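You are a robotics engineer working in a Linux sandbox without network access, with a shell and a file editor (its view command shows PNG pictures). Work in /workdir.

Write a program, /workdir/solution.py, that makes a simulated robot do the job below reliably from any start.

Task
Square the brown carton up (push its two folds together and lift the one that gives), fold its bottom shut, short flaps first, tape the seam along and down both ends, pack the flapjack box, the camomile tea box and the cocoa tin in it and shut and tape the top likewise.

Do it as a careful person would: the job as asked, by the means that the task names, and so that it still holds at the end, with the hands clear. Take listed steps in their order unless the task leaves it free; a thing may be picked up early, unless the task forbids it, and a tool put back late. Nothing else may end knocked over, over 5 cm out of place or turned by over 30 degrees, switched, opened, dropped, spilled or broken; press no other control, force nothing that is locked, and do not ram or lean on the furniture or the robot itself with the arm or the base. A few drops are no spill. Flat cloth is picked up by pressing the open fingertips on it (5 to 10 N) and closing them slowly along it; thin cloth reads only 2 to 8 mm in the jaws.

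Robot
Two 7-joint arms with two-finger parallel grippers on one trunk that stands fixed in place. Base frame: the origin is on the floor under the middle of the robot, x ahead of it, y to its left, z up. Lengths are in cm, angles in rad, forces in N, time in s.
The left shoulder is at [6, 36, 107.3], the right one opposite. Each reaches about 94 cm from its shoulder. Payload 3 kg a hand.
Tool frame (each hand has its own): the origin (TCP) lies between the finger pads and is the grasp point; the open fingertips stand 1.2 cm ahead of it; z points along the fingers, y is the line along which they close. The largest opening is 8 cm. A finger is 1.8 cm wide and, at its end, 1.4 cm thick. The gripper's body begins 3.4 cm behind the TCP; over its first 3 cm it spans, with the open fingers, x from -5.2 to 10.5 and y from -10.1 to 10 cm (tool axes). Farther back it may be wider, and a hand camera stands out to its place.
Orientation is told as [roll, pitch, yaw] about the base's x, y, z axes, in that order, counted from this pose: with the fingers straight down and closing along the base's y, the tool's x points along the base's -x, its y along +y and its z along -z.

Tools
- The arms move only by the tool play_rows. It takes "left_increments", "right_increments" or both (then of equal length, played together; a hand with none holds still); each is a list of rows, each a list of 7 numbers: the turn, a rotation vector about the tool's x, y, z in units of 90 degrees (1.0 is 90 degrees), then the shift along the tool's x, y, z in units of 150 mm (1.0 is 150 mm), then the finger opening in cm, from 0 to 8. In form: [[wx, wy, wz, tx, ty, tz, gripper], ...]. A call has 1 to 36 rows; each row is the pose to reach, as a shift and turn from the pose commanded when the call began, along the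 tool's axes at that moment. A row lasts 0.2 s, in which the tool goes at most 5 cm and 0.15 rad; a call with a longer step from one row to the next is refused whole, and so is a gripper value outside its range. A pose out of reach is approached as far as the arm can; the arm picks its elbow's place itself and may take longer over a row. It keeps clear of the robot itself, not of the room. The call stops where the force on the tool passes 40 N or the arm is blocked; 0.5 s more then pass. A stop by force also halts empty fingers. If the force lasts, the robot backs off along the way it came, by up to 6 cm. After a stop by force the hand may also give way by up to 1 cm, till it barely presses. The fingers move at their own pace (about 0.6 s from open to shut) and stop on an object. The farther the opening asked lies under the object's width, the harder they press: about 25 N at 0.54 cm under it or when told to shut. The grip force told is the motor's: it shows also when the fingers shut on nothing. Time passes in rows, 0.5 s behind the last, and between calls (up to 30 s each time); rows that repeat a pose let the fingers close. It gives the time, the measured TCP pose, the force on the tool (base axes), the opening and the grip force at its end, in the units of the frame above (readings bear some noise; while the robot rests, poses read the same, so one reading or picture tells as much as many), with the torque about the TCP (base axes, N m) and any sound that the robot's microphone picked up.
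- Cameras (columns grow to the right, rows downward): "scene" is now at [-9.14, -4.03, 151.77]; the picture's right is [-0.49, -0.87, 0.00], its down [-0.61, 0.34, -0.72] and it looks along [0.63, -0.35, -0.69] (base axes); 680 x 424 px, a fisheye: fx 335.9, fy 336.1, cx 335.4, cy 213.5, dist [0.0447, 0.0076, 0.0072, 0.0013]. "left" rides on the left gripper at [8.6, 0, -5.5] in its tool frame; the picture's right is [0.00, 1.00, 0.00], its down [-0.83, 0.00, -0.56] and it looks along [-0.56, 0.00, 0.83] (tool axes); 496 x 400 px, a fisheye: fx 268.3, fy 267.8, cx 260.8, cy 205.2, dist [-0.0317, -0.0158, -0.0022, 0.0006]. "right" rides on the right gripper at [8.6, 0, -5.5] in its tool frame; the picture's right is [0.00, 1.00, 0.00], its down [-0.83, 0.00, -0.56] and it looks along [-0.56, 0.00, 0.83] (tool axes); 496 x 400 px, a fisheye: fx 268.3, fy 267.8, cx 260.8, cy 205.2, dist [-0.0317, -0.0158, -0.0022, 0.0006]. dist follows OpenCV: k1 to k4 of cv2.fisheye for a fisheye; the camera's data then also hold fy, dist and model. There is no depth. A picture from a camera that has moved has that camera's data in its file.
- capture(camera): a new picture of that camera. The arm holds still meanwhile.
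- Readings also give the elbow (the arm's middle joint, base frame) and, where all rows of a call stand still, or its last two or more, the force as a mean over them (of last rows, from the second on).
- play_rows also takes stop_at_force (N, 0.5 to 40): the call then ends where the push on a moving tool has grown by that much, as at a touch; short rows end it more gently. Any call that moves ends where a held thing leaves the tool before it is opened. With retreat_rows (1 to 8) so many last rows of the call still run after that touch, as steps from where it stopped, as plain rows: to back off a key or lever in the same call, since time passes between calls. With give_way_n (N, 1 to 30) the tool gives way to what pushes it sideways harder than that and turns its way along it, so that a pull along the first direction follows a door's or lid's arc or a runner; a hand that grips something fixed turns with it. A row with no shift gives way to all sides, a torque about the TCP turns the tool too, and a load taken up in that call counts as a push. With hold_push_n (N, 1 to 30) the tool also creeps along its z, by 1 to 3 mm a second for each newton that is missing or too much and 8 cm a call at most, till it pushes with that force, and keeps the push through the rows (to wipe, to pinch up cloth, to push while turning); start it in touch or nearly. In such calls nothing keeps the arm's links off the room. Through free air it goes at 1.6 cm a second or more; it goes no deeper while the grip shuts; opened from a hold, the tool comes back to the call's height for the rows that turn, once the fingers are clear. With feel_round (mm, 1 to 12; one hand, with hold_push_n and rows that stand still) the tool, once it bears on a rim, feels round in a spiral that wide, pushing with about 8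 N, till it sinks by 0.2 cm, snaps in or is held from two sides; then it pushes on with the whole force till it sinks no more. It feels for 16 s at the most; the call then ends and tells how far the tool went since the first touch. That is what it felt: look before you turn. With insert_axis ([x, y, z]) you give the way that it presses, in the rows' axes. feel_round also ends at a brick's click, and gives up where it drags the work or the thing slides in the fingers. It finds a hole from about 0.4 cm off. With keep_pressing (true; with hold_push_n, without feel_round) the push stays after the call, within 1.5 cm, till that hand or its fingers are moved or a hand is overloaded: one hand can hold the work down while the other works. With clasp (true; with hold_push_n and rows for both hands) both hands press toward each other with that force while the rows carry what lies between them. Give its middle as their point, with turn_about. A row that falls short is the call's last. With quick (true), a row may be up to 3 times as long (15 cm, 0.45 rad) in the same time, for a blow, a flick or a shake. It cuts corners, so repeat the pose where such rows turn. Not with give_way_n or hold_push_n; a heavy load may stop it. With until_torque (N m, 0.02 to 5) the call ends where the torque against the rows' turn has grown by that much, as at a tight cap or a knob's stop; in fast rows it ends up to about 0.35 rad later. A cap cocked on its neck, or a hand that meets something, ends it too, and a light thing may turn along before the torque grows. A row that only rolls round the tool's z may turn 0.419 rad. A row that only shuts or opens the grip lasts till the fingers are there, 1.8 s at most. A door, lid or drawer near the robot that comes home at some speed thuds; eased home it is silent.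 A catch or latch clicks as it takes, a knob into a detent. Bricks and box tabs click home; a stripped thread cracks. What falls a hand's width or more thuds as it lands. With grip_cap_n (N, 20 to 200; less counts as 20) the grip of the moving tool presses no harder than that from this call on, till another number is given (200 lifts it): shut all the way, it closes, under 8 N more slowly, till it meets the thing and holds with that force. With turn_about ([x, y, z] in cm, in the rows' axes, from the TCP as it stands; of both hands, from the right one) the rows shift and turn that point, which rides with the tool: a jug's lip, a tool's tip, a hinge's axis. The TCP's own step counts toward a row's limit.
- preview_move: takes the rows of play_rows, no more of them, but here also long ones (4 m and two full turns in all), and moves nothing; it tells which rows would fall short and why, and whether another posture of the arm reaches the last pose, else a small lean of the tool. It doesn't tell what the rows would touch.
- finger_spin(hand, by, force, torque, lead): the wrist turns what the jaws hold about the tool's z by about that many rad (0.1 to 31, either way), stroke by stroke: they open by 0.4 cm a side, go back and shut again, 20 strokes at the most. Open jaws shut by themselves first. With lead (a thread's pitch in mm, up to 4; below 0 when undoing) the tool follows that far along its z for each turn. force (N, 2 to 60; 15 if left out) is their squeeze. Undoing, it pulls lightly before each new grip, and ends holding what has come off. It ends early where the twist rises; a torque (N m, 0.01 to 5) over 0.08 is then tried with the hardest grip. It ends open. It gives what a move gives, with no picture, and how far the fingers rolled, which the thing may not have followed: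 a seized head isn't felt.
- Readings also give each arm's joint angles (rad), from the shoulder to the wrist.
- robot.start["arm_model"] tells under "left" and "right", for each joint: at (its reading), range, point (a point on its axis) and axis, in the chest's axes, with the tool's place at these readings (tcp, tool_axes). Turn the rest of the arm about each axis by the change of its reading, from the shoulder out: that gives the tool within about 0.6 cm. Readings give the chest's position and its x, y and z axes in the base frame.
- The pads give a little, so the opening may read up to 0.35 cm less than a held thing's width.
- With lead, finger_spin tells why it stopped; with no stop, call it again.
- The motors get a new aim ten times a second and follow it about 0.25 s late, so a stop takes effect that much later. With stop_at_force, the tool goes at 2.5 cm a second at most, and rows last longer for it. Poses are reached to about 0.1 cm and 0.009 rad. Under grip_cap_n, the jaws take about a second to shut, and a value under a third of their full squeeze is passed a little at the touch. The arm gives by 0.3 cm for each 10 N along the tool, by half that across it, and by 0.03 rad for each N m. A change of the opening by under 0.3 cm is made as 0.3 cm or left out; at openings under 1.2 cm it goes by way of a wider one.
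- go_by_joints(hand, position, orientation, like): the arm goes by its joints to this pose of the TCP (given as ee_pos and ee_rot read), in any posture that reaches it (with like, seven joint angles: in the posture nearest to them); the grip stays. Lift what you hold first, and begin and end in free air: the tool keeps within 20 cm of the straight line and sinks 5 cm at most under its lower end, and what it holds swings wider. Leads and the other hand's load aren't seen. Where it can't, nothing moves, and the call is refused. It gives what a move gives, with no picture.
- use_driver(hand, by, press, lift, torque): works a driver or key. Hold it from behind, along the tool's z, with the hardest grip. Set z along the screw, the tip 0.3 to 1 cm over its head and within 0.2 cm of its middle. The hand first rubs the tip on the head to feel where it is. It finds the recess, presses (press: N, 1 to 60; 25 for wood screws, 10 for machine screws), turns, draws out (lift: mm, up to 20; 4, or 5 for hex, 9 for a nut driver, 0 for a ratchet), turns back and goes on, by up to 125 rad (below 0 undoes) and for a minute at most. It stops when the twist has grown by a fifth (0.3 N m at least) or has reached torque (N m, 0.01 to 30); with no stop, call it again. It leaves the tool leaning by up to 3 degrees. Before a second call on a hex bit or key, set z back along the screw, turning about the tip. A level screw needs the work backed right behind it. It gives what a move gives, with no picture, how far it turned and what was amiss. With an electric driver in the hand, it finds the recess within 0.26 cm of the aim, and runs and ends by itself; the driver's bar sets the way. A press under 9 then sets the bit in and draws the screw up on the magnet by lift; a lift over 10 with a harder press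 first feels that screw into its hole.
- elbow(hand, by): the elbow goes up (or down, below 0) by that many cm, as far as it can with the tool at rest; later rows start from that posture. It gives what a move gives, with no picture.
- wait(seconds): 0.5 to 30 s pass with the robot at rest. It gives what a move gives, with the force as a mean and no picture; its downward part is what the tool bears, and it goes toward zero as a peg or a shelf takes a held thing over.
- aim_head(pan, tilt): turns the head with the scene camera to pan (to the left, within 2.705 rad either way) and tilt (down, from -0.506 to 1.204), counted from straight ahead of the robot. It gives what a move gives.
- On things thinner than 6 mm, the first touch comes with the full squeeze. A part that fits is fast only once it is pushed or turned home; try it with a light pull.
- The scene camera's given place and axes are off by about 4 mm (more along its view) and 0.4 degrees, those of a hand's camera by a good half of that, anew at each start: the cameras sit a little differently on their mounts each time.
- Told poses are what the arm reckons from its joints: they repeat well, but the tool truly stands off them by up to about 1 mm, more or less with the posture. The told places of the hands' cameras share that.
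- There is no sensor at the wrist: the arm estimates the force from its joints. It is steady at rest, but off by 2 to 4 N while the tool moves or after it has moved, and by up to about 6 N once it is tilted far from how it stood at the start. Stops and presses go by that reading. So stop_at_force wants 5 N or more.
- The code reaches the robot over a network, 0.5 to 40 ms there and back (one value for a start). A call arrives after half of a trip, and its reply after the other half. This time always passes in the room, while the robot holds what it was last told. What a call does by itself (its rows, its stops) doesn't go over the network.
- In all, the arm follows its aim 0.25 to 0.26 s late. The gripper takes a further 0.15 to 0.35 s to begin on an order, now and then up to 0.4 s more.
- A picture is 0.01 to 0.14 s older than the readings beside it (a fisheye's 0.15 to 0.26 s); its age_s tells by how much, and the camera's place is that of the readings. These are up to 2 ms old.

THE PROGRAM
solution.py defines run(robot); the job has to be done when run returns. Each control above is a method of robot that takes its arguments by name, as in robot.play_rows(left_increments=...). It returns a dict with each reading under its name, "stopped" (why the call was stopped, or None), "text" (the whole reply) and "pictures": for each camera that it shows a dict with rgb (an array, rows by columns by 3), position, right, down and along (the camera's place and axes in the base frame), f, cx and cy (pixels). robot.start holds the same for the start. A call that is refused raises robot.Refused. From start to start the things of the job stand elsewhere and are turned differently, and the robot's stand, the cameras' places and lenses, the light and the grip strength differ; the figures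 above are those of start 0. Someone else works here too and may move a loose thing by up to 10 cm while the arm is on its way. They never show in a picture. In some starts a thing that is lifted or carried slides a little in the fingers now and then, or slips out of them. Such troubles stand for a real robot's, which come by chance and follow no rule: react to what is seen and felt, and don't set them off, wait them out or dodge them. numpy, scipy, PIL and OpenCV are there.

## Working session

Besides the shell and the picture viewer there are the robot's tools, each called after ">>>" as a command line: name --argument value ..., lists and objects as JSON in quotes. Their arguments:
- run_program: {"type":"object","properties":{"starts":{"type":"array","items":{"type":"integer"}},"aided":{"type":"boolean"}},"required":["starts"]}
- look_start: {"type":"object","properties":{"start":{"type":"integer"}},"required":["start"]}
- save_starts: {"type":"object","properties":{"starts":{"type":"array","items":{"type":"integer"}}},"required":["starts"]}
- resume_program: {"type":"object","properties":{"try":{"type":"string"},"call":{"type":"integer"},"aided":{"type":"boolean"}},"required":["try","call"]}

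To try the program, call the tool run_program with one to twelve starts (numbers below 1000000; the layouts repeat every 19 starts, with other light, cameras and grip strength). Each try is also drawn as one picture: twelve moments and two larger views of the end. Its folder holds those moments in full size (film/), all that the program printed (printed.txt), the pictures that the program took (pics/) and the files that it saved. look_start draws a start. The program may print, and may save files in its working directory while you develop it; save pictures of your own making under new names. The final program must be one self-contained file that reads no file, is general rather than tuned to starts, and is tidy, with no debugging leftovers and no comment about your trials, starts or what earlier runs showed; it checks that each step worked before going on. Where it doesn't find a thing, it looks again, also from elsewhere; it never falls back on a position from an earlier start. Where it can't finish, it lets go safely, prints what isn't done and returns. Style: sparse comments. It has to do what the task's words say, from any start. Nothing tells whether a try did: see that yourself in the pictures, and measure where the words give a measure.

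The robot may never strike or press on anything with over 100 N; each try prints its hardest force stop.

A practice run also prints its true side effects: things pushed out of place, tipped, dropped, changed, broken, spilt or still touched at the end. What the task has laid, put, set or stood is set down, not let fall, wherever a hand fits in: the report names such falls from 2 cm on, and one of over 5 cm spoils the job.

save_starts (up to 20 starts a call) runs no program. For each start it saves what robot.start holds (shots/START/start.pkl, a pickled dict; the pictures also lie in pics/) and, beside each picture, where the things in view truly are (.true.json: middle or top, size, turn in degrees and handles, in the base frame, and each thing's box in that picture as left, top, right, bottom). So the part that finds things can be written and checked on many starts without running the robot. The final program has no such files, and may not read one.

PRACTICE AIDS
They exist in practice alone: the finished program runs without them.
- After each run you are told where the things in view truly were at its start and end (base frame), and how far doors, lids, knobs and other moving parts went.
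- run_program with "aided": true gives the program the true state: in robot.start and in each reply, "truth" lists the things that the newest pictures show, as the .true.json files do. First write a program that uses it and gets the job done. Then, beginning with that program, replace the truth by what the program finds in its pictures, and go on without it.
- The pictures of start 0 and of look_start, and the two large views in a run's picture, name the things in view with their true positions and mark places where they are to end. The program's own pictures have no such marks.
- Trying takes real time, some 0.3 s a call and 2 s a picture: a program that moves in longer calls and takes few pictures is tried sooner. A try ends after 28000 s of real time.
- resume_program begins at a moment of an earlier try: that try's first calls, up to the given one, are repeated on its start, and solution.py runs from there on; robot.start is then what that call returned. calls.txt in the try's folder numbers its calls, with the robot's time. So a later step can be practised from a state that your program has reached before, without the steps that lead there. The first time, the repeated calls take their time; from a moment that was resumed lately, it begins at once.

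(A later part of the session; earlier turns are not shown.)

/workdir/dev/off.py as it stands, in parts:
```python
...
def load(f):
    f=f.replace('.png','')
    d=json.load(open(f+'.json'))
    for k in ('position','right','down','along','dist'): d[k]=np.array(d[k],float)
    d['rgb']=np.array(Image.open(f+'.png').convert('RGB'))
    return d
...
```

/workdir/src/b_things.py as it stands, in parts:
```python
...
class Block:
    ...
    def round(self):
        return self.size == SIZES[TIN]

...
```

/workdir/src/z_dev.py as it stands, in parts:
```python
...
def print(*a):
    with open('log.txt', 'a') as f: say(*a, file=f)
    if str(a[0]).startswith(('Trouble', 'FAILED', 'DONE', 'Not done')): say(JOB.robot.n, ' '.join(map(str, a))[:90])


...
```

```bash
cd /workdir && cat src/z_dev.py mk.py dev/v.py dev/ed.py
```

```text
import pickle, os, sys, time, traceback
np.set_printoptions(precision=1, suppress=True)
say = print


def print(*a):
    with open('log.txt', 'a') as f: say(*a, file=f)
    if str(a[0]).startswith(('Trouble', 'FAILED', 'DONE', 'Not done')): say(JOB.robot.n, ' '.join(map(str, a))[:90])


def facts(views):
    T = {}
    for v in views:
        v = v if isinstance(v, dict) else v.picture
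        T.update({t['name'].replace('brown carton ', ''): t for t in v.get('truth', [])})
    return T


class TrueEyes:
    def table_edges(self, views):
        p = views[0] if isinstance(views[0], dict) else views[0].picture
        def prof(P):
            d = P - p['position']; x, y, z = d @ p['right'], d @ p['down'], d @ p['along']
            r = np.hypot(x, y); t = np.arctan2(r, z); k = p['dist']
            s = t * (1 + k[0]*t**2 + k[1]*t**4 + k[2]*t**6 + k[3]*t**8) / r
            g = cv2.remap(p['rgb'], (p['f']*x*s+p['cx']).astype('f4'), (p['fy']*y*s+p['cy']).astype('f4'), 1).astype(float).mean(2)
            return np.log(np.median(g, 1))
        xs = np.arange(43, 58, .2); ys = np.arange(28, 60, .2)
        g = prof(np.stack(np.broadcast_arrays(xs[:, None], np.arange(-10, 28, .5)[None], 74.), -1)); f = xs[2:-2][np.argmax(g[4:]-g[:-4])]
        g = prof(np.stack(np.broadcast_arrays(np.arange(57, 85, .5)[None], ys[:, None], 74.), -1)); l = ys[2:-2][np.argmax((g[:-4]-g[4:]) > 0.15)+1]
        return f, l

    def flat_carton(self, views):
        c = TrueEyes.carton(self, views, None, [LYING])
        return c

    def carton(self, views, guess, stances):
        T = facts(views)
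        if TRUTH and 'brown carton' not in T: T = {**facts([JOB.arms.picture('scene')]), **T}
        c = T.get('brown carton')
        if not c: return None
        skew = next((T[k]['now'] if 'back' not in k else 180 - T[k]['now'] for k in ('left wall', 'right wall', 'back wall') if k in T), 87)
        p = V(*c['centre'][:2], TABLE)
        if c['tilt'] < 30: return Carton(LYING, p, c['yaw'], skew)
        up = c['centre'][2] < 83
        a = toward(c['yaw']); n = toward(c['yaw'] + (-90 if up else 90))
        M = p + a * 7.5 * cs(skew)[0] + n * 7.67
        end = 'top' if up else 'bottom'
        names = dict(right='front', left='back', near='right' if up else 'left', far='left' if up else 'right')
        flaps = {k: T.get(f'{v} {end} flap', {}).get('now', 90) for k, v in names.items()}
        return Carton(UPRIGHT if up else BOTTOM_UP, M, wrap(c['yaw'] + 180 * up), skew, flaps)

    def gun(self, view):
        g = facts([view]).get('red tape gun')
        if not g: return None
        u = toward(g['yaw']); v = toward(g['yaw'] + 90); c = V(*g['centre'][:2], TABLE)
        over = (V(*g['handles'][0]) - c) @ v > 0
        return Gun(c - 4.2 * u + (1.5 if over else -1.5) * v, g['yaw'], 90 if 45 < g['tilt'] < 135 else 180 * int(over))

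    def item(self, view, name, guess=None):
        t = facts([view]).get(name)
        if not t: return None
        L, W, H = SIZES[name]
        if 45 < t['tilt'] < 135: W, H = H, W
        return Block(V(*t['centre'][:2], TABLE), t['yaw'], (L, W, H), name)


class Counting:
    def __init__(self, robot, n):
        self.r, self.n, self.Refused, self.start, self.stage = robot, n, robot.Refused, robot.start, ''
    def __getattr__(self, name):
        def call(**kw):
            self.n += 1
            out = getattr(self.r, name)(**kw)
            if name == 'capture':
                pic = out['pictures'][kw['camera']]; pic['truth'] = out.get('truth', [])
                pic['camera'], pic['call'], pic['stage'] = kw['camera'], self.n, self.stage
                pic['reply'] = {k: v for k, v in JOB.arms.reply.items() if k.startswith(('left_', 'right_'))}
                pic['guess'] = repr(JOB.carton)
                pickle.dump({**pic, 'rgb': cv2.imencode('.png', pic['rgb'])[1]}, open('%03d_%s.pkl' % (self.n, kw['camera']), 'wb'))
            elif 'out of reach' in out['text']:
                print('  SHORT', self.n, [l[:6] + l[22:] for l in out['text'].split('\n') if 'out of reach' in l])
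            if name == 'play_rows' and TRACE[0] <= self.n <= TRACE[1]:
                self.n += 1; c = TrueEyes.carton(None, [self.r.capture(camera='scene')], None, None)
                print('   T', self.n, [f.name + ':%d' % f.lineno for f in traceback.extract_stack() if f.name not in ('move', 'play', 'both', 'call', 'travel')][-1], brief(c), V(*out['left_contact_force']), V(*out['right_contact_force']))
            if name != 'capture' and out['stopped'] and 'as was asked' not in out['stopped']: print('  STOP', self.n, out['stopped'][:110])
            return out
        return call


def brief(x):
    if isinstance(x, Carton): return '%s (%.1f,%.1f) %.1f sk%.0f %s' % (x.stance, *x.place[:2], x.yaw, x.skew, ' '.join('%s%.0f' % (k[0], v) for k, v in x.flaps.items()) + ' TAPED' * x.taped)
    if isinstance(x, Gun): return '(%.1f,%.1f) %.1f %s' % (*x.place[:2], x.yaw, 'TILT %d' % x.tilt if x.tilt else '')
    if isinstance(x, Block): return '%s (%.1f,%.1f) %.0f h%.1f' % (x.name[:4], *x.place[:2], x.yaw, x.size[2])
    return str(np.round(x, 1) if isinstance(x, tuple) else x)


SCORE, _best = [0], best


def best(fits):
    out = _best(fits); SCORE[0] = out[0]
    return out


def logged(name):
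    f = getattr(Eyes, name)
    def g(self, *a, **k):
        t0 = time.process_time(); out = f(self, *a, **k); extra = ''
        first = a[0] if isinstance(a[0], list) else [a[0]]
        if facts(first) and not TRUTH and hasattr(TrueEyes, name): extra = ' | true ' + brief(getattr(TrueEyes, name)(self, *a, **k))
        print(' ', JOB.robot.n, name, '%.2f' % SCORE[0], brief(out) if out is None or not isinstance(out, (int, np.integer)) else out, extra, '%.0fs' % (time.process_time() - t0) if time.process_time() - t0 > 3 else '')
        return out
    setattr(Eyes, name, g)


def note(self, way, top, s):
    A = self.arms; m = A.measured('right'); q = m.p + m.R @ rot(Y, -GUN_PITCH) @ ROLLER - top; F = A.force('right')
    T = rot(Y, GUN_PITCH) @ m.R.T @ V(*A.reply['right_torque'])
    snd = ' '.join(l for l in A.reply['text'].split('\n') if 'heard' in l)
    print('    %.1f,%.1f,%d d%.2f,%.2f F%.0f,%.0f T%.2f w%.2f L%.0f %s' % (*way, q @ s - way[0], q[2] - way[1], F @ s, F[2], T[2], A.width('right'), A.force('left')[2], 'r' * snd.count('rip') + 'S' * snd.count('snap')))


def run(robot):
    global JOB
    for n in ('table_edges', 'flat_carton', 'carton', 'gun', 'item', 'untaped', 'packed'):
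        if hasattr(Eyes, n): logged(n)
    move = Arms.move
    def mv(A, *a, **k):
        out = move(A, *a, **k); f = sys._getframe(1)
        if f.f_code.co_name == 'roll': note(JOB, f.f_locals['ways'][-1], f.f_back.f_locals['top'], f.f_back.f_locals['s'])
        if f.f_code.co_name == 'touch' and f.f_back.f_code.co_name == 'set_down' and out:
            print('    set down %.2f off' % (A.measured(a[0]).p[2] - f.f_back.f_locals['goal'].p[2]), k['stop_at_force'], A.force(a[0]))
        if f.f_code.co_name == 'feel':
            print('    feel %d %.2f gives %.2f' % (f.f_locals['force'], f.f_locals['found'], (A.measured('right').p - A.aim['right'].p) @ f.f_locals['axis']))
        return out
    Arms.move = mv
    recover = Job.recover
    def rec(job, trouble, *a):
        print('  at', job.robot.n, type(trouble).__name__, [f.name + ':%d' % f.lineno for f in traceback.extract_tb(trouble.__traceback__)][:8], job.arms.force('left'), job.arms.force('right'), job.arms.width('left'), job.arms.width('right'), job.arms.aim['left'].p, job.arms.aim['right'].p)
        job.robot.capture(camera='scene'); recover(job, trouble, *a)
    Job.recover = rec
    grip = Arms.grip
    def gr(A, hand, *a, **k):
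        try: grip(A, hand, *a, **k)
        finally: print('    grip', hand, A.width(hand), A.reply[hand + '_grip_force'])
    Arms.grip = gr
    JOB = job = Job(Counting(robot, RESUME['call'] if RESUME else 0))
    first = 0
    if RESUME:
        first = RESUME['stage']
        for k, v in eval(RESUME['state'], {**globals(), 'array': np.array, 'np': np}).items(): setattr(job, k, v)
        for h in HANDS: job.arms.aim[h].gap = job.arms.width(h) if job.arms.width(h) < 7.7 else 8.0
    for i, (name, step) in enumerate(job.steps()):
        if i < first or i > LAST: continue
        job.robot.stage = name
        with np.printoptions(precision=3):
            state = repr({k: v for k, v in vars(job).items() if k not in ('robot', 'arms', 'eyes', 'views', 'lookouts', 'unload')})
        open('stages.txt', 'a').write(repr(dict(stage=i, call=job.robot.n, state=state)) + '\n')
        print('==', i, name, job.robot.n)
        if not job.attempt(step):
            print('FAILED', name); return
    print('DONE', job.robot.n)
import sys, argparse
p=argparse.ArgumentParser(); p.add_argument('--truth',action='store_true'); p.add_argument('--resume',nargs=2); p.add_argument('--last',type=int,default=99); p.add_argument('--tries',type=int,default=3); p.add_argument('--final',action='store_true'); p.add_argument('--extra'); p.add_argument('--trace',nargs=2,type=int,default=[0,0])
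a=p.parse_args(); R=lambda f: open('/workdir/src/'+f).read()
s=R('a_base.py')+R('b_things.py')+R('c_truth.py' if a.truth else 'c_see.py')+R('d_job.py')
if a.final: s+=R('e_run.py')
else:
    res=None
    if a.resume:
        res=[r for r in map(eval,open(f'/workdir/runs/{a.resume[0]}/stages.txt')) if r['stage']==int(a.resume[1])][0]; print('resume at call',res['call'])
    s+=f'TRACE, TRUTH, RESUME, LAST, TRIES = {a.trace}, {a.truth}, {res!r}, {a.last}, {a.tries}\n'+R('z_dev.py')
    if a.extra: s+=open(a.extra).read()
open('/workdir/solution.py','w').write(s); compile(s,'solution.py','exec')
import sys, glob, pickle, os, cv2, numpy as np
from PIL import Image, ImageDraw
def loadp(f):
    p=pickle.load(open(f,'rb'))
    if 'rgb' in p: p['rgb']=cv2.imdecode(p['rgb'],1)
    else:
        d=os.path.dirname(f); A=sorted(glob.glob(d+'/*.pkl')); B=[b for b in sorted(glob.glob(d+'/pics/*.png')) if not os.path.basename(b).startswith('000')]
        p['rgb']=np.array(Image.open(B[A.index(f)]).convert('RGB'))
    return p
def find(run,n): return glob.glob(f'/workdir/runs/{run}*/{int(n):03d}_*.pkl')[0]
def tile(ims,cols,sc=1.0,out='/tmp/a.png',labels=None):
    ims=[Image.fromarray(i).resize((int(i.shape[1]*sc),int(i.shape[0]*sc)),Image.LANCZOS) for i in ims]
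    w=max(i.width for i in ims); h=max(i.height for i in ims)
    M=Image.new('RGB',(w*cols,h*((len(ims)+cols-1)//cols)))
    for k,im in enumerate(ims):
        if labels: ImageDraw.Draw(im).text((3,3),labels[k],fill=(255,255,0))
        M.paste(im,((k%cols)*w,(k//cols)*h))
    M.save(out)
if __name__=='__main__':
    if os.path.exists('/tmp/a.png'): os.remove('/tmp/a.png')
    ims=[];L=[]
    for a in sys.argv[3:]:
        if ':' in a: run,a=a.split(':')
        if a[0]=='f': im=np.array(Image.open(glob.glob(f'/workdir/runs/{run}*/film/{int(a[1:]):02d}_*')[0]).convert('RGB')); im=cv2.resize(im,(496,im.shape[0]*496//im.shape[1]),interpolation=cv2.INTER_AREA)
        else:
            p=loadp(find(run,a)); im=p['rgb'][24:,100:596] if p['camera']=='scene' else p['rgb'][::-1,::-1]
        ims.append(np.ascontiguousarray(im)); L.append(run+':'+a)
    tile(ims,int(sys.argv[1]),float(sys.argv[2]),labels=L)
def edit(p, *pairs):
    p='/workdir/src/'+p; s=open(p).read()
    for a,b in pairs:
        if isinstance(a,tuple): i=s.index(a[0]); a=s[i:s.index(a[1],i)]
        assert s.count(a)==1,(s.count(a),a)
        s=s.replace(a,b)
    open(p,'w').write(s)
```

```bash
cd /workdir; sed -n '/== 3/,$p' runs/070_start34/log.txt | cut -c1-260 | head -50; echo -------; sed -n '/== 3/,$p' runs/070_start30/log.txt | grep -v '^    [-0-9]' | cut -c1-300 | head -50
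```

```text
== 3 shut and tape the bottom 94
  98 carton 1.20 bottom up (66.4,-9.6) -89.8 sk81 r0 l-3 f50 n2  | true bottom up (66.3,-9.8) -90.0 sk85 r1 l-2 n0 f48 3s
    grip right 0.31 37.7
  109 carton 1.15 bottom up (62.4,-3.2) -30.2 sk86 r4 l0 f51 n2  | true bottom up (62.3,-3.1) -28.0 sk83 r0 l-4 n0 f48 3s
  116 carton 1.00 bottom up (64.7,-6.1) 14.1 sk79 r-14 l-16 f57 n-2  | true bottom up (63.3,-5.5) 22.0 sk63 r-17 l-17 n-0 f36 4s
  124 carton 0.93 bottom up (64.7,-2.8) -0.3 sk85 r-12 l-12 f54 n2  | true bottom up (63.3,-2.5) 7.0 sk64 r-18 l-19 n-0 f41 3s
  STOP 129 stopped in row 16 (left hand): the force on the tool passed its limit at 46 N (the readings are from after the
  at 129 Trouble ['attempt:1643', '<lambda>:1652', 'seal:1477', 'hold_shut:1454', 'fold_short_flaps:1186', 'fold_short_flap:1167', 'mv:1789', 'move:201'] [1.3 0.7 3.9] [ 1.2 -1.6  0.9] 0.0 8.01 [58.7  0.8 95.6] [ 56. -42. 110.]
Trouble: stopped in row 16 (left hand): the force on the tool passed its limit at 46 N (the readings are from after the stop); the commanded pose is now the measured one
  137 carton 0.88 bottom up (64.4,-4.8) -5.5 sk87 r-15 l81 f40 n63  | true bottom up (66.4,-4.6) -1.0 sk66 r-19 l-18 n42 f41 
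  STOP 140 stopped in row 5 (left hand): the force on the tool passed its limit at 45 N (the readings are from after the 
  at 140 Trouble ['attempt:1643', '<lambda>:1652', 'seal:1477', 'hold_shut:1456', 'fold_long_flaps:1218', 'mv:1789', 'move:201', 'play:182'] [1.4 1.2 5. ] [0.7 0.1 0.5] 7.97 8.01 [65.  -1.8 94.8] [ 68.9 -21.8 108.6]
Trouble: stopped in row 5 (left hand): the force on the tool passed its limit at 45 N (the readings are from after the stop); the commanded pose is now the measured one
  148 carton 0.97 bottom up (65.7,-7.4) -14.2 sk80 r-15 l-26 f40 n54  | true bottom up (66.8,-7.4) -11.0 sk66 r-19 l-18 n42 f41 3s
    grip right 0.31 38.3
  159 carton 1.18 bottom up (63.3,-4.1) -30.5 sk70 r-16 l-15 f45 n42  | true bottom up (63.4,-3.7) -28.0 sk68 r-16 l-18 n41 f41 3s
  167 carton 0.89 bottom up (64.8,-1.4) -49.2 sk79 r-21 l-6 f52 n46  | true bottom up (65.8,-1.6) -43.0 sk71 r-18 l-18 n41 f48 3s
  STOP 170 stopped in row 17 (left hand): the force on the tool passed its limit at 45 N (the readings are from after the
  at 170 Trouble ['attempt:1643', '<lambda>:1652', 'seal:1477', 'hold_shut:1454', 'fold_short_flaps:1186', 'fold_short_flap:1167', 'mv:1789', 'move:201'] [0.2 2.6 5.3] [-0.2 -0.8 -1.1] 0.0 7.94 [64.   6.  95.4] [ 56.1 -42.1 110.1]
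Trouble: stopped in row 17 (left hand): the force on the tool passed its limit at 45 N (the readings are from after the stop); the commanded pose is now the measured one
  178 carton 1.02 bottom up (66.5,-3.8) -46.8 sk72 r-18 l-12 f50 n45  | true bottom up (66.8,-3.4) -44.0 sk71 r-18 l-19 n45 f48 4s
    grip right 0.31 38.0
  189 carton 1.18 bottom up (62.4,-3.5) -29.9 sk73 r-12 l-16 f51 n46  | true bottom up (62.6,-3.2) -28.0 sk70 r-18 l-19 n45 f48 3s
  197 carton 1.02 bottom up (64.4,-1.1) -46.9 sk88 r-20 l-12 f93 n46  | true bottom up (64.2,-1.3) -45.0 sk87 r-18 l-18 n44 f90 4s
  205 carton 1.10 bottom up (64.0,-0.9) -49.9 sk76 r-20 l-12 f58 n56  | true bottom up (63.8,-1.2) -48.0 sk75 r-18 l-19 n53 f56 3s
    grip right 0.31 37.6
  216 carton 1.21 bottom up (62.5,-3.4) -30.1 sk76 r-20 l-16 f56 n57  | true bottom up (62.6,-3.3) -28.0 sk73 r-19 l-19 n53 f53 4s
  STOP 228 stopped in row 22 (left hand): the force on the tool passed its limit at 42 N (the readings are from after the
  at 228 Trouble ['attempt:1643', '<lambda>:1652', 'seal:1477', 'hold_shut:1456', 'fold_long_flaps:1225', 'press_edge:1212', 'mv:1789', 'move:201'] [0.3 4.8 9.5] [ 1.5 -4.1  1. ] 0.03 0.0 [ 57.3   2.4 101.1] [67.8 -8.7 96.9]
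Trouble: stopped in row 22 (left hand): the force on the tool passed its limit at 42 N (the readings are from after the stop); the commanded pose is now the measured one
FAILED shut and tape the bottom
-------
== 3 shut and tape the bottom 119
  123 carton 1.18 bottom up (66.3,-10.0) -89.1 sk86 r0 l3 f64 n6  | true bottom up (66.2,-10.2) -90.0 sk86 r0 l-1 n0 f62 3s
    grip right 0.29 41.4
  134 carton 1.21 bottom up (61.9,-2.9) -28.2 sk89 r2 l0 f63 n4  | true bottom up (62.1,-3.1) -28.0 sk86 r0 l-2 n0 f62 3s
  142 carton 1.18 bottom up (61.9,-2.8) -30.0 sk92 r0 l0 f93 n6  | true bottom up (62.1,-3.0) -29.0 sk87 r0 l-1 n0 f94 3s
  152 carton 1.17 bottom up (62.4,-2.3) -28.5 sk90 r-2 l0 f56 n92  | true bottom up (62.6,-2.4) -28.0 sk87 r-1 l-1 n92 f56 3s
  172 carton 1.19 bottom up (63.6,-2.6) -32.4 sk87 r93 l93 f93 n75  | true bottom up (63.9,-2.9) -32.0 sk88 r90 l90 n90 f90 
  177 gun 1.26 (80.3,-60.8) 34.0   | true (79.8,-61.2) 33.0  
    grip right 2.18 41.4
  188 gun 1.06 (66.1,-43.7) -99.2   | true (66.4,-43.4) -100.0  
    grip right 2.18 41.7
    feel 5 12.86 gives 0.31
    feel 5 1.03 gives 0.32
  SHORT 211 ['left h, approached as far as the arm can: row 8 (row 8: the arm is stretched; short by 0.6 cm and 0.087 rad)']
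  STOP 211 stopped in row 9 (left hand): the arm was blocked (hand on something outside); the commanded pose is now the m
  at 211 Trouble ['attempt:1643', '<lambda>:1652', 'seal:1478', 'run_tape:1439', 'mv:1789', 'move:201', 'play:182', 'require:25'] [-2.2  2.5  5. ] [ 0.8  2.5 -2.6] 3.97 2.18 [63.9  3.2 95.4] [ 68.6  -5.8 112.2]
Trouble: stopped in row 9 (left hand): the arm was blocked (hand on something outside); the commanded pose is now the measured one
  SHORT 219 ['left h, approached as far as the arm can: row 1 (row 1: joint 5, 6 at its end (1 is at the shoulder); short by 0.7 cm and 0.017 rad)']
  SHORT 220 ['left h, approached as far as the arm can: row 1 (row 1: joint 5, 6 at its end (1 is at the shoulder); short by 2.7 cm and 0.0 rad)']
  at 220 Trouble ['attempt:1643', '<lambda>:1652', 'seal:1474', 'see_carton:857', 'stand_back:839', 'go:831', 'travel:233', 'play:188'] [2.8 1.3 3.7] [-1.1 -0.8 -0.6] 5.44 7.49 [63.9  3.2 95.8] [ 68.9 -21.8 108.6]
Trouble: the left hand fell short
  SHORT 223 ['left h, approached as far as the arm can: row 1 (row 1: joint 5, 6 at its end (1 is at the shoulder); short by 0.9 cm and 0.0 rad)']
  SHORT 224 ['left h, approached as far as the arm can: row 1 (row 1: joint 5, 6 at its end (1 is at the shoulder); short by 3.9 cm and 0.0 rad)']
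  at 224 Trouble ['attempt:1643', '<lambda>:1652', 'seal:1474', 'see_carton:857', 'stand_back:839', 'go:831', 'travel:233', 'play:188'] [3.3 1.8 3.8] [-2.3 -0.8 -1.4] 6.94 8.0 [64.   3.3 96.1] [ 68.9 -21.8 108.6]
Trouble: the left hand fell short
  SHORT 227 ['left h, approached as far as the arm can: row 1 (row 1: joint 5, 6 at its end (1 is at the shoulder); short by 0.8 cm and 0.0 rad)']
  SHORT 228 ['left h, approached as far as the arm can: row 1 (row 1: joint 5, 6 at its end (1 is at the shoulder); short by 3.8 cm and 0.0 rad)']
  at 228 Trouble ['attempt:1643', '<lambda>:1652', 'seal:1474', 'see_carton:857', 'stand_back:839', 'go:831', 'travel:233', 'play:188'] [3.5 0.4 2.3] [-2.4 -0.3 -0.4] 7.94 8.0 [64.   3.4 96.3] [ 68.9 -21.8 108.6]
Trouble: the left hand fell short
  SHORT 231 ['left h, approached as far as the arm can: row 1 (row 1: joint 5, 6 at its end (1 is at the shoulder); short by 1.1 cm and 0.0 rad)']
FAILED shut and tape the bottom
```

```bash
cd /workdir && for s in 20 21 22 23 24 26 28 32 33 35; do echo "== $s"; sed -n '/== 6/,/== 7/p' runs/070_start$s/log.txt | grep -E 'set down|packed|Trouble|STOP|  at |SHORT' | cut -c1-200; done
```

```text
== 20
  259 packed 0.64 coco (56.4,1.5) 0 h5.6  
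    set down -0.13 off 6 [-0.5 -0.5  1.6]
  279 packed 1.21 camo (61.8,-3.4) 63 h4.8  
    set down -0.06 off 6 [ 0.1 -0.6 -0.3]
  299 packed 1.07 flap (61.9,-3.2) 62 h4.2  
== 21
  265 packed 0.59 coco (56.5,1.9) 0 h5.6  
    set down -0.07 off 6 [-0.8  0.1  1.1]
  285 packed 1.22 camo (62.2,-3.2) 65 h4.8  
    set down -0.14 off 6 [-1.1 -0.6  0.4]
  305 packed 1.15 flap (62.3,-3.0) 64 h4.2  
== 22
  265 packed 0.55 coco (54.8,-0.1) 0 h5.6  
    set down -0.15 off 6 [-0.5 -0.5  1.6]
  285 packed 1.21 camo (62.0,-4.0) 63 h4.8  
    set down -0.15 off 6 [-3.4  1.4  0.3]
  305 packed 1.14 flap (61.9,-4.0) 63 h4.2  
== 23
  267 packed 0.68 coco (56.8,0.8) 0 h5.6  
    set down 2.47 off 14 [-0.7  0.1 -1.2]
  286 packed 1.16 camo (62.0,-3.8) 62 h4.8  
    set down -0.10 off 6 [ 0.6  0.4 -3.1]
  306 packed 1.11 flap (62.1,-3.3) 61 h4.2  
== 24
  256 packed 0.59 coco (55.7,0.3) 0 h5.6  
    set down 2.50 off 14 [ 0.4 -0.4 -1.2]
  275 packed 1.22 camo (62.4,-3.2) 62 h4.8  
    set down -0.11 off 6 [-1.1 -0.7 -2.6]
  295 packed 1.09 flap (62.1,-2.9) 62 h4.2  
== 26
  302 packed 0.53 coco (55.7,0.9) 0 h5.6  
    set down -0.16 off 6 [-3.8  1.3 -0.4]
  322 packed 1.14 camo (62.3,-3.2) 63 h4.8  
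    set down -0.20 off 6 [-2.1  2.  -0.3]
  342 packed 1.14 flap (62.2,-3.0) 62 h4.2  
== 28
  258 packed 0.66 coco (54.7,1.9) 0 h5.6  
    set down -0.05 off 6 [ 0.1 -1.9  1. ]
  278 packed 1.16 camo (61.0,-3.1) 62 h4.8  
    set down -0.17 off 6 [ 0.3  0.  -0.5]
  298 packed 1.01 flap (61.5,-2.4) 62 h4.2  
== 32
  274 packed 0.61 coco (56.8,1.1) 0 h5.6  
  SHORT 288 ['left h, approached as far as the arm can: row 6 (row 6: joint 6 at its end (1 is at the shoulder); short by 0.8 cm and 0.0 rad)']
  at 288 Trouble ['pack:1591', 'put_in:1552', 'park:953', 'rake:939', 'mv:1789', 'move:201', 'play:188', 'require:25'] [3.5 3.1 5.5] [ 0.1  0.9 -0.5] 0.92 8.01 [61.4 27.4 80.3] [ 56. -42. 108.]
Trouble: the left hand fell short
  295 packed -1.00 None  
    set down 2.55 off 14 [2.1 3.7 0.3]
  320 packed 1.19 camo (63.1,-3.4) 64 h4.8  
    set down -0.20 off 6 [-0.6  3.9 -0.2]
  340 packed 1.15 flap (62.9,-2.7) 63 h4.2  
== 33
  270 packed 0.65 coco (55.5,1.6) 0 h5.6  
    set down 2.49 off 14 [ 0.8 -1.4  0.6]
  289 packed 1.14 camo (61.7,-3.4) 61 h4.8  
  at 299 Trouble ['pack:1591', 'put_in:1550', 'take:917', 'approach:216', 'require:25'] [ 0.1 -0.1  3. ] [-1.2  1.1 -0.9] 7.2 8.0 [75.  33.  79.6] [ 56.  -41.9 107.9]
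Trouble: something is in the way of the left hand
  306 packed -1.00 None  
    set down -0.15 off 6 [ 0.3 -1.2  1.1]
  329 packed 1.08 flap (61.6,-2.7) 61 h4.2  
== 35
  265 packed 0.68 coco (55.5,0.8) 0 h5.6  
    set down -0.04 off 6 [-0.3 -1.   0.6]
  285 packed 1.23 camo (61.0,-3.6) 62 h4.8  
    set down -0.13 off 6 [ 0.   1.2 -1.7]
  305 packed 1.01 flap (61.0,-3.6) 62 h4.2  
```

```bash
cd /workdir && ls runs/070_start23 | grep -v pkl; sed -n 272,290p runs/070_start23/calls.txt | cut -c1-260; echo; sed -n 264,280p runs/070_start20/calls.txt | cut -c1-260; cat runs/070_start23/printed.txt | tail -20 | cut -c1-300
```

```text
calls.txt
film
film.png
log.txt
pics
printed.txt
solution.py
stages.txt
272 605.9 s play_rows
273 608.9 s play_rows
274 609.9 s wait
275 609.9 s capture
276 611.2 s play_rows
277 615.1 s play_rows
278 618.4 s play_rows
279 622.0 s play_rows
280 624.9 s play_rows
281 626.3 s play_rows
282 627.2 s play_rows
283 629.7 s play_rows
284 631.0 s play_rows
285 632.0 s wait
286 632.0 s capture
287 636.1 s play_rows
288 637.2 s wait
289 637.2 s capture
290 637.2 s capture

264 571.8 s play_rows
265 574.3 s play_rows
266 575.3 s wait
267 575.3 s capture
268 576.5 s play_rows
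269 580.4 s play_rows
270 582.5 s play_rows
271 586.0 s play_rows
272 588.7 s play_rows
273 590.2 s play_rows
274 591.6 s play_rows
275 592.7 s play_rows
276 595.6 s play_rows
277 597.2 s play_rows
278 598.2 s wait
279 598.2 s capture
280 602.4 s play_rows
13 Trouble: the left hand missed its hold
432 DONE 432
```

```bash
cd /workdir && cat dev/kin.py | head -70; python - <<'E'
import pickle,glob,numpy as np
for f in sorted(glob.glob('runs/070_start30/*.pkl')):
    p=pickle.load(open(f,'rb'))
    if p['call']>=122: r=p['reply']; print(p['call'],p['camera'],r['left_joint angles'],r['left_elbow'],r['left_ee_pos'],r['left_ee_rot'])
print()
for d in sorted(glob.glob('runs/070*')):
    out=[]
    for f in sorted(glob.glob(d+'/*right.pkl')):
        p=pickle.load(open(f,'rb')); r=p['reply']
        if 2<r['left_width']<3 and r['left_contact_force'][2]>8 and (not out or out[-1][0]!=p['stage']): out.append((p['stage'],np.round(r['left_joint angles'],1).tolist()))
    print(d[-2:],[o[1] for o in out])
E
```

```text
import pickle, sys
sys.path.insert(0,'/workdir/dev')
from lib import *
S=pickle.load(open('/workdir/shots/1/start.pkl','rb'))
M=S['arm_model']; CH=V(0,0,107.3)
def rv(a,t):
    K=np.array([[0,-a[2],a[1]],[a[2],0,-a[0]],[-a[1],a[0],0]])
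    return np.eye(3)+np.sin(t)*K+(1-np.cos(t))*K@K
class Kin:
    def __init__(s,h):
        m=M[h]; s.h=h
        s.at=np.array(m['at']); s.rng=np.array(m['range']); s.pt=np.array(m['point'])+CH
        s.ax=np.array([unit(a) for a in m['axis']]); s.tcp=np.array(m['tcp'])+CH
        s.R=Rot.from_matrix(np.array(m['tool_axes']).T).as_matrix()
    def fk(s,q,full=False):
        R=np.eye(3); t=np.zeros(3); P=[];Ax=[]
        for i in range(7):
            P.append(R@s.pt[i]+t); Ax.append(R@s.ax[i])
            Ri=rv(s.ax[i],q[i]-s.at[i]); t=R@(s.pt[i]-Ri@s.pt[i])+t; R=R@Ri
        p=R@s.tcp+t; Rt=R@s.R
        return (p,Rt,np.array(P),np.array(Ax)) if full else (p,Rt)
    def ik(s,p,R,q0,pull=None,it=80,margin=0.08):
        q=np.array(q0,float); lo,hi=s.rng[:,0]+margin,s.rng[:,1]-margin
        for k in range(it):
            pp,RR,P,Ax=s.fk(q,True)
            e=np.r_[(p-pp)/30,Rot.from_matrix(R@RR.T).as_rotvec()]
            J=np.vstack([np.cross(Ax,pp-P).T/30,Ax.T])
            Ji=J.T@np.linalg.inv(J@J.T+1e-3*np.eye(6))
            dq=Ji@e
            if k<it-10:
                u=(2*q-lo-hi)/(hi-lo); g=-0.25*u**7
                if pull is not None: g=g+0.1*(pull-q)
                dq+=(np.eye(7)-Ji@J)@g
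            n=np.abs(dq).max()
            if n>0.3: dq*=0.3/n
            q=np.clip(q+dq,lo,hi)
        pp,RR=s.fk(q)
        return q,np.linalg.norm(p-pp),np.degrees(angle_between(R,RR))
    def margin(s,q): return np.minimum(q-s.rng[:,0],s.rng[:,1]-q)
    def sols(s,p,R,n=24,seed=0):
        rg=np.random.default_rng(seed); out=[]
        for i in range(n):
            q0=s.at if i==0 else rg.uniform(s.rng[:,0],s.rng[:,1])*0.7+0.3*s.rng.mean(1)
            q,e,a=s.ik(p,R,q0)
            if e<0.1 and a<0.5 and all(np.abs(q-o).max()>0.5 for o in out): out.append(q)
        return out
    def show(s,q,tag=''):
        p,R,P,_=s.fk(q,True)
        print(tag,s.h[0],'q',np.round(q,2),'m%.2f@%d'%(s.margin(q).min(),s.margin(q).argmin()+1),'elbow',np.round(P[3]),'wrist',np.round(P[4]))
K={h:Kin(h) for h in ('left','right')}
def track(h,poses,q0=None,verbose=True,names=None):
    k=K[h]
    if q0 is None:
        S_=k.sols(*poses[0]); 
        if not S_: print(h,'no start'); return
        q0=min(S_,key=lambda q:np.abs(q-k.at)[:3].sum())
    q=q0
    for i,(p,R) in enumerate(poses):
        q,e,a=k.ik(p,R,q)
        if verbose: k.show(q,'%s %s'%(names[i] if names else i,'' if e<0.1 and a<0.5 else 'FAIL %.1f %.0f'%(e,a)))
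    return q
122 left [0.225, -0.171, 0.087, 2.307, 0.513, 0.796, -1.236] [8.51, 34.7, 139.8] [55.26, 15.76, 108.61] [-0.003, -0.438, -1.22]
123 right [0.225, -0.171, 0.087, 2.307, 0.513, 0.796, -1.236] [8.51, 34.7, 139.8] [55.26, 15.76, 108.61] [-0.003, -0.438, -1.22]
133 left [0.229, -0.175, 0.082, 2.313, 0.518, 0.789, -1.243] [8.4, 34.69, 139.79] [55.24, 15.81, 108.63] [0.002, -0.442, -1.225]
134 right [0.229, -0.175, 0.082, 2.313, 0.518, 0.789, -1.243] [8.4, 34.69, 139.79] [55.24, 15.81, 108.63] [0.002, -0.442, -1.225]
141 left [0.234, -0.175, 0.079, 2.314, 0.518, 0.785, -1.241] [8.39, 34.79, 139.79] [55.28, 15.78, 108.61] [0.002, -0.443, -1.221]
142 right [0.234, -0.175, 0.079, 2.314, 0.518, 0.785, -1.241] [8.39, 34.79, 139.79] [55.28, 15.78, 108.61] [0.002, -0.443, -1.221]
151 left [0.19, -0.171, 0.117, 2.309, 0.52, 0.796, -1.243] [8.5, 34.5, 139.8] [55.29, 15.85, 108.51] [-0.003, -0.436, -1.222]
152 right [0.19, -0.171, 0.117, 2.309, 0.52, 0.796, -1.243] [8.5, 34.5, 139.8] [55.29, 15.85, 108.51] [-0.003, -0.436, -1.222]
172 right [1.208, 0.36, -0.745, 2.347, -0.768, -0.274, 0.906] [17.2, 22.29, 134.7] [55.75, 1.29, 94.33] [-0.006, -0.708, -0.498]
177 right [1.208, 0.36, -0.745, 2.347, -0.766, -0.272, 0.904] [17.2, 22.29, 134.7] [55.77, 1.29, 94.33] [-0.004, -0.708, -0.498]
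188 right [1.208, 0.36, -0.744, 2.347, -0.763, -0.272, 0.902] [17.2, 22.29, 134.7] [55.78, 1.29, 94.33] [-0.004, -0.708, -0.498]
212 scene [-0.297, 0.979, 0.855, 1.379, -2.873, -0.602, 1.229] [35.79, 38.59, 120.41] [63.91, 3.19, 95.4] [0.566, -0.754, -2.077]
221 scene [-0.305, 0.972, 0.862, 1.386, -2.875, -0.599, 1.234] [35.69, 38.77, 120.7] [63.94, 3.25, 95.83] [0.573, -0.756, -2.075]
225 scene [-0.307, 0.965, 0.864, 1.388, -2.875, -0.599, 1.239] [35.62, 38.81, 120.89] [63.97, 3.32, 96.14] [0.572, -0.756, -2.073]
229 scene [-0.312, 0.962, 0.869, 1.393, -2.875, -0.597, 1.244] [35.5, 38.9, 121.0] [63.96, 3.35, 96.34] [0.572, -0.758, -2.068]

20 [[1.0, 0.3, -0.5, 2.4, -0.4, -0.3, 0.5], [0.9, 0.5, -0.2, 2.4, 0.1, -0.4, 0.1]]
21 [[0.5, 0.3, -0.0, 2.1, -1.9, -0.0, 1.9], [0.9, 0.5, -0.2, 2.4, 0.1, -0.4, 0.1]]
22 [[0.6, 0.3, -0.1, 2.1, -1.9, -0.1, 1.9], [1.0, 0.5, -0.3, 2.4, 0.1, -0.4, 0.2]]
23 [[1.1, 0.4, -0.7, 2.3, -0.8, -0.3, 0.9], [0.9, 0.5, -0.3, 2.3, 0.1, -0.4, 0.2]]
24 [[1.0, 0.3, -0.5, 2.4, -0.4, -0.3, 0.5], [1.1, 0.6, -0.5, 2.3, -0.2, -0.4, 0.5]]
26 [[1.1, 0.4, -0.7, 2.3, -0.9, -0.3, 1.0], [0.8, 0.5, -0.1, 2.4, 0.2, -0.4, -0.0]]
28 [[1.1, 0.3, -0.6, 2.4, -0.6, -0.3, 0.8], [0.7, 0.5, -0.0, 2.4, 0.3, -0.4, -0.1]]
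30 [[1.2, 0.4, -0.7, 2.3, -0.8, -0.3, 0.9]]
32 [[0.7, 0.3, -0.2, 2.1, -1.9, -0.1, 1.9], [1.0, 0.5, -0.3, 2.4, 0.1, -0.4, 0.2]]
33 [[0.5, 0.3, 0.0, 2.1, -1.8, -0.0, 1.8], [0.9, 0.5, -0.2, 2.4, 0.3, -0.4, -0.0]]
34 []
35 [[0.6, 0.3, -0.1, 2.1, -1.9, -0.0, 1.9], [1.0, 0.5, -0.3, 2.4, 0.0, -0.4, 0.2]]
```

```bash
cd /workdir && for s in 20 21 22 23 24 26 28 32 33 35; do echo "== $s"; sed -n '/== 7/,/== 9/p' runs/070_start$s/log.txt | grep -E ' carton ' | sed -e 's/upright//g' -e 's/carton//' | cut -c1-130 | head -7; done; python dev/v.py 3 1.0 070_start30:212 070_start30:f11 070_start34:130
```

```text
== 20
  303  1.15  (61.8,-2.9) -27.9 sk88 r-54 l-57 f2 n6  | true  (61.8,-2.9) -28.0 sk88 r-57 l-57 n0 f-0 3s
  310  1.14  (62.0,-2.7) -28.8 sk87 r-6 l-4 f4 n0  | true  (61.9,-2.7) -28.0 sk88 r-10 l-5 n0 f-0 3s
  314  1.14  (62.0,-2.6) -28.8 sk87 r-9 l-6 f2 n6  | true  (61.9,-2.7) -28.0 sk88 r-10 l-5 n0 f-0 4s
  324  1.14  (62.1,-2.6) -27.9 sk87 r-6 l-4 f62 n0  | true  (62.0,-2.5) -27.0 sk88 r-10 l-5 n0 f56 3s
  334  1.15  (62.3,-2.9) -28.2 sk87 r-8 l-4 f60 n63  | true  (62.3,-3.1) -28.0 sk88 r-10 l-5 n57 f56 4s
  354  1.17  (62.4,-2.9) -28.8 sk86 r93 l93 f93 n88  | true  (62.3,-3.1) -29.0 sk88 r90 l90 n90 f90 
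  406  1.19  (62.5,-3.1) -28.8 sk88 r90 l90 f90 n90 TAPED  | true  (62.4,-3.2) -28.0 sk88 r90 l90 n90 f90 
== 21
  309  0.98  (62.0,-2.8) -26.5 sk88 r-56 l-54 f0 n4  | true  (62.1,-3.0) -28.0 sk88 r-59 l-56 n-0 f0 3s
  316  1.12  (62.2,-2.8) -28.2 sk86 r-9 l-9 f2 n2  | true  (62.2,-2.8) -28.0 sk88 r-9 l-8 n-0 f0 3s
  320  1.11  (62.2,-2.7) -28.2 sk86 r-9 l-9 f2 n2  | true  (62.2,-2.8) -28.0 sk88 r-9 l-8 n-0 f0 3s
  330  1.13  (62.2,-2.6) -27.8 sk86 r-9 l-6 f57 n2  | true  (62.2,-2.7) -28.0 sk88 r-9 l-8 n-0 f56 3s
  340  1.14  (62.2,-2.7) -27.6 sk86 r-9 l-6 f57 n57  | true  (62.1,-2.7) -27.0 sk88 r-9 l-8 n56 f56 4s
  360  1.12  (62.6,-1.7) -32.6 sk88 r93 l93 f92 n84  | true  (62.8,-2.3) -33.0 sk88 r90 l90 n90 f90 
  412  1.20  (63.1,-2.4) -32.3 sk86 r90 l90 f90 n90 TAPED  | true  (63.0,-2.4) -32.0 sk88 r90 l90 n90 f90 3s
== 22
  309  1.07  (61.8,-3.8) -27.2 sk87 r-56 l-56 f2 n6  | true  (61.8,-3.4) -27.0 sk87 r-58 l-57 n-0 f-0 3s
  316  1.12  (61.8,-4.1) -28.1 sk86 r-9 l-6 f0 n2  | true  (61.8,-3.7) -28.0 sk87 r-9 l-6 n-0 f-0 4s
  320  1.12  (61.7,-4.1) -27.8 sk86 r-9 l-8 f0 n2  | true  (61.8,-3.7) -28.0 sk87 r-9 l-6 n-0 f-0 4s
  330  1.12  (61.8,-3.9) -27.2 sk86 r-9 l-6 f56 n2  | true  (61.8,-3.4) -27.0 sk87 r-9 l-6 n-0 f56 4s
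  340  1.13  (61.7,-4.1) -26.8 sk86 r-6 l-6 f57 n60  | true  (61.6,-3.7) -26.0 sk87 r-9 l-6 n55 f56 4s
  360  1.13  (60.7,-2.7) -30.3 sk88 r93 l93 f92 n87  | true  (61.0,-2.6) -30.0 sk88 r90 l90 n90 f90 
  412  1.17  (61.1,-3.0) -29.9 sk86 r90 l90 f90 n90 TAPED  | true  (61.1,-2.7) -30.0 sk88 r90 l90 n90 f90 3s
== 23
  310  1.12  (62.0,-3.3) -28.6 sk88 r-56 l-54 f2 n-2  | true  (62.0,-3.2) -29.0 sk87 r-57 l-58 n0 f-0 3s
  317  1.16  (62.0,-3.7) -30.6 sk86 r-6 l-9 f2 n2  | true  (62.1,-3.5) -30.0 sk87 r-7 l-8 n0 f-0 4s
  321  1.17  (62.0,-3.7) -30.9 sk86 r-6 l-9 f2 n2  | true  (62.1,-3.5) -30.0 sk87 r-7 l-8 n0 f-0 3s
  331  1.14  (62.3,-3.4) -29.2 sk87 r-2 l-9 f60 n2  | true  (62.4,-3.1) -29.0 sk87 r-7 l-8 n0 f56 3s
  341  1.17  (62.9,-3.7) -27.7 sk86 r-9 l-6 f60 n58  | true  (62.9,-3.6) -27.0 sk87 r-7 l-8 n57 f56 3s
  361  1.15  (62.8,-3.7) -30.0 sk88 r93 l92 f93 n78  | true  (63.1,-3.6) -30.0 sk88 r90 l90 n90 f90 
  414  1.25  (63.2,-3.9) -29.7 sk86 r90 l90 f90 n90 TAPED  | true  (63.3,-3.7) -29.0 sk88 r90 l90 n90 f90 3s
== 24
  299  0.94  (61.9,-2.9) -27.8 sk88 r-54 l-52 f0 n6  | true  (62.0,-3.2) -28.0 sk87 r-58 l-56 n0 f-0 3s
  306  1.05  (62.5,-3.1) -30.4 sk84 r-9 l-6 f2 n2  | true  (62.3,-3.2) -30.0 sk87 r-9 l-6 n0 f-0 3s
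  310  1.04  (62.5,-3.0) -30.4 sk85 r-9 l-4 f0 n6  | true  (62.3,-3.2) -30.0 sk87 r-9 l-6 n0 f-0 3s
  320  1.08  (62.5,-2.8) -29.2 sk86 r-9 l-4 f56 n6  | true  (62.4,-2.9) -29.0 sk87 r-9 l-6 n0 f57 4s
  330  1.08  (63.3,-3.3) -25.8 sk85 r-9 l-3 f56 n58  | true  (63.2,-3.4) -26.0 sk87 r-9 l-6 n58 f57 4s
  350  1.08  (63.3,-2.1) -30.2 sk88 r93 l93 f92 n82  | true  (63.4,-2.8) -30.0 sk87 r90 l90 n90 f90 
  403  1.11  (63.9,-3.0) -29.5 sk86 r90 l90 f90 n90 TAPED  | true  (63.7,-3.0) -30.0 sk87 r90 l90 n90 f90 
== 26
  346  1.07  (62.2,-3.0) -27.3 sk89 r-54 l-56 f2 n6  | true  (62.0,-3.0) -28.0 sk87 r-57 l-56 n-0 f-1 4s
  353  1.10  (62.6,-3.0) -31.5 sk86 r-6 l-4 f2 n3  | true  (62.3,-3.0) -30.0 sk87 r-8 l-6 n-0 f-1 4s
  357  1.11  (62.6,-3.0) -31.2 sk86 r-9 l-4 f2 n2  | true  (62.3,-3.0) -30.0 sk87 r-8 l-6 n-0 f-1 4s
  367  1.09  (62.8,-2.7) -29.6 sk87 r-9 l-4 f60 n0  | true  (62.6,-2.8) -29.0 sk87 r-8 l-6 n-0 f55 3s
  377  1.10  (63.9,-3.4) -26.5 sk87 r-9 l-4 f60 n62  | true  (63.8,-3.6) -26.0 sk87 r-8 l-6 n58 f55 4s
  388  1.09  (62.1,-3.0) -28.6 sk87 r-10 l-4 f60 n63  | true  (62.0,-3.1) -28.0 sk87 r-9 l-6 n58 f55 3s
  408  1.21  (62.6,-2.6) -30.4 sk86 r93 l93 f92 n93  | true  (62.3,-2.8) -30.0 sk88 r90 l90 n90 f90 
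== 28
  302  1.05  (61.5,-2.5) -28.2 sk88 r-60 l-54 f2 n6  | true  (61.7,-2.8) -29.0 sk87 r-58 l-56 n1 f0 3s
  309  1.10  (61.5,-2.7) -29.6 sk86 r-3 l-6 f6 n6  | true  (61.6,-2.8) -29.0 sk87 r-7 l-8 n1 f0 3s
  313  1.12  (61.5,-2.7) -29.9 sk86 r-4 l-8 f3 n9  | true  (61.6,-2.8) -29.0 sk87 r-7 l-8 n1 f0 3s
  323  1.10  (61.7,-2.4) -28.1 sk87 r-4 l-6 f60 n6  | true  (61.8,-2.5) -27.0 sk87 r-7 l-8 n1 f55 3s
  333  1.08  (61.4,-2.4) -27.9 sk86 r-4 l-4 f62 n63  | true  (61.6,-2.7) -27.0 sk87 r-7 l-8 n56 f55 4s
  353  1.11  (61.5,-2.0) -28.7 sk87 r93 l93 f92 n88  | true  (61.7,-2.5) -28.0 sk88 r90 l90 n90 f90 
  405  1.08  (61.7,-2.4) -28.5 sk86 r90 l90 f90 n90 TAPED  | true  (61.9,-2.6) -28.0 sk88 r90 l90 n90 f90 3s
== 32
  344  1.10  (62.5,-2.6) -27.2 sk86 r-56 l-56 f2 n4  | true  (62.4,-2.8) -28.0 sk87 r-58 l-57 n0 f-0 4s
  351  1.12  (62.6,-2.4) -28.3 sk85 r-9 l-9 f4 n0  | true  (62.4,-2.6) -28.0 sk87 r-8 l-8 n0 f-0 4s
  355  1.13  (62.6,-2.4) -27.8 sk86 r-9 l-9 f0 n2  | true  (62.4,-2.6) -28.0 sk87 r-8 l-8 n0 f-0 4s
  365  1.11  (62.4,-2.0) -27.2 sk87 r-4 l-9 f58 n6  | true  (62.5,-2.3) -27.0 sk87 r-8 l-8 n0 f57 4s
  375  1.13  (62.0,-2.2) -25.9 sk86 r-4 l-6 f58 n60  | true  (61.9,-2.4) -26.0 sk87 r-8 l-8 n55 f57 3s
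  395  1.10  (62.1,-1.4) -27.5 sk87 r93 l92 f93 n84  | true  (62.1,-1.9) -28.0 sk88 r90 l90 n90 f90 
  447  1.21  (62.5,-1.8) -27.7 sk86 r90 l90 f90 n90 TAPED  | true  (62.3,-2.0) -28.0 sk87 r90 l90 n90 f90 
== 33
  333  1.10  (61.7,-2.9) -29.0 sk88 r-54 l-56 f0 n-2  | true  (61.7,-2.8) -28.0 sk88 r-58 l-57 n0 f-0 4s
  340  1.14  (61.5,-2.4) -28.5 sk86 r-10 l-4 f-2 n0  | true  (61.7,-2.6) -28.0 sk88 r-11 l-4 n0 f-0 3s
  344  1.17  (61.5,-2.4) -28.1 sk87 r-10 l-4 f-3 n0  | true  (61.7,-2.6) -28.0 sk88 r-11 l-4 n0 f-0 4s
  354  1.15  (61.6,-2.2) -27.9 sk87 r-10 l-2 f57 n0  | true  (61.6,-2.3) -27.0 sk88 r-11 l-4 n0 f56 4s
  364  1.17  (62.0,-2.7) -26.8 sk87 r-12 l-4 f58 n60  | true  (62.1,-2.9) -26.0 sk88 r-11 l-4 n58 f56 3s
  384  1.18  (62.2,-2.5) -26.5 sk87 r93 l92 f93 n92  | true  (62.2,-2.9) -27.0 sk88 r90 l90 n90 f90 
  437  1.24  (62.3,-2.9) -27.1 sk86 r90 l90 f90 n90 TAPED  | true  (62.5,-3.0) -27.0 sk88 r90 l90 n90 f90 
== 35
  309  1.16  (61.3,-3.5) -27.8 sk88 r-56 l-56 f2 n-3  | true  (61.6,-3.3) -28.0 sk87 r-58 l-57 n-0 f0 4s
  316  1.16  (61.1,-3.6) -28.2 sk88 r-4 l-6 f-4 n2  | true  (61.4,-3.5) -28.0 sk87 r-9 l-6 n-0 f0 4s
  320  1.16  (61.0,-3.6) -28.2 sk88 r-4 l-6 f-4 n2  | true  (61.4,-3.5) -28.0 sk87 r-9 l-6 n-0 f0 4s
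  330  1.16  (61.1,-3.6) -28.0 sk88 r-4 l-6 f58 n-2  | true  (61.3,-3.3) -28.0 sk87 r-9 l-6 n-0 f56 3s
  340  1.15  (61.2,-3.7) -27.8 sk88 r-4 l-4 f60 n62  | true  (61.4,-3.4) -28.0 sk87 r-9 l-6 n57 f56 4s
  360  1.24  (61.3,-3.7) -29.8 sk88 r93 l93 f92 n93  | true  (61.3,-3.3) -29.0 sk88 r90 l90 n90 f90 
  412  1.24  (61.5,-3.8) -29.5 sk87 r90 l90 f90 n90 TAPED  | true  (61.7,-3.5) -29.0 sk88 r90 l90 n90 f90 
```

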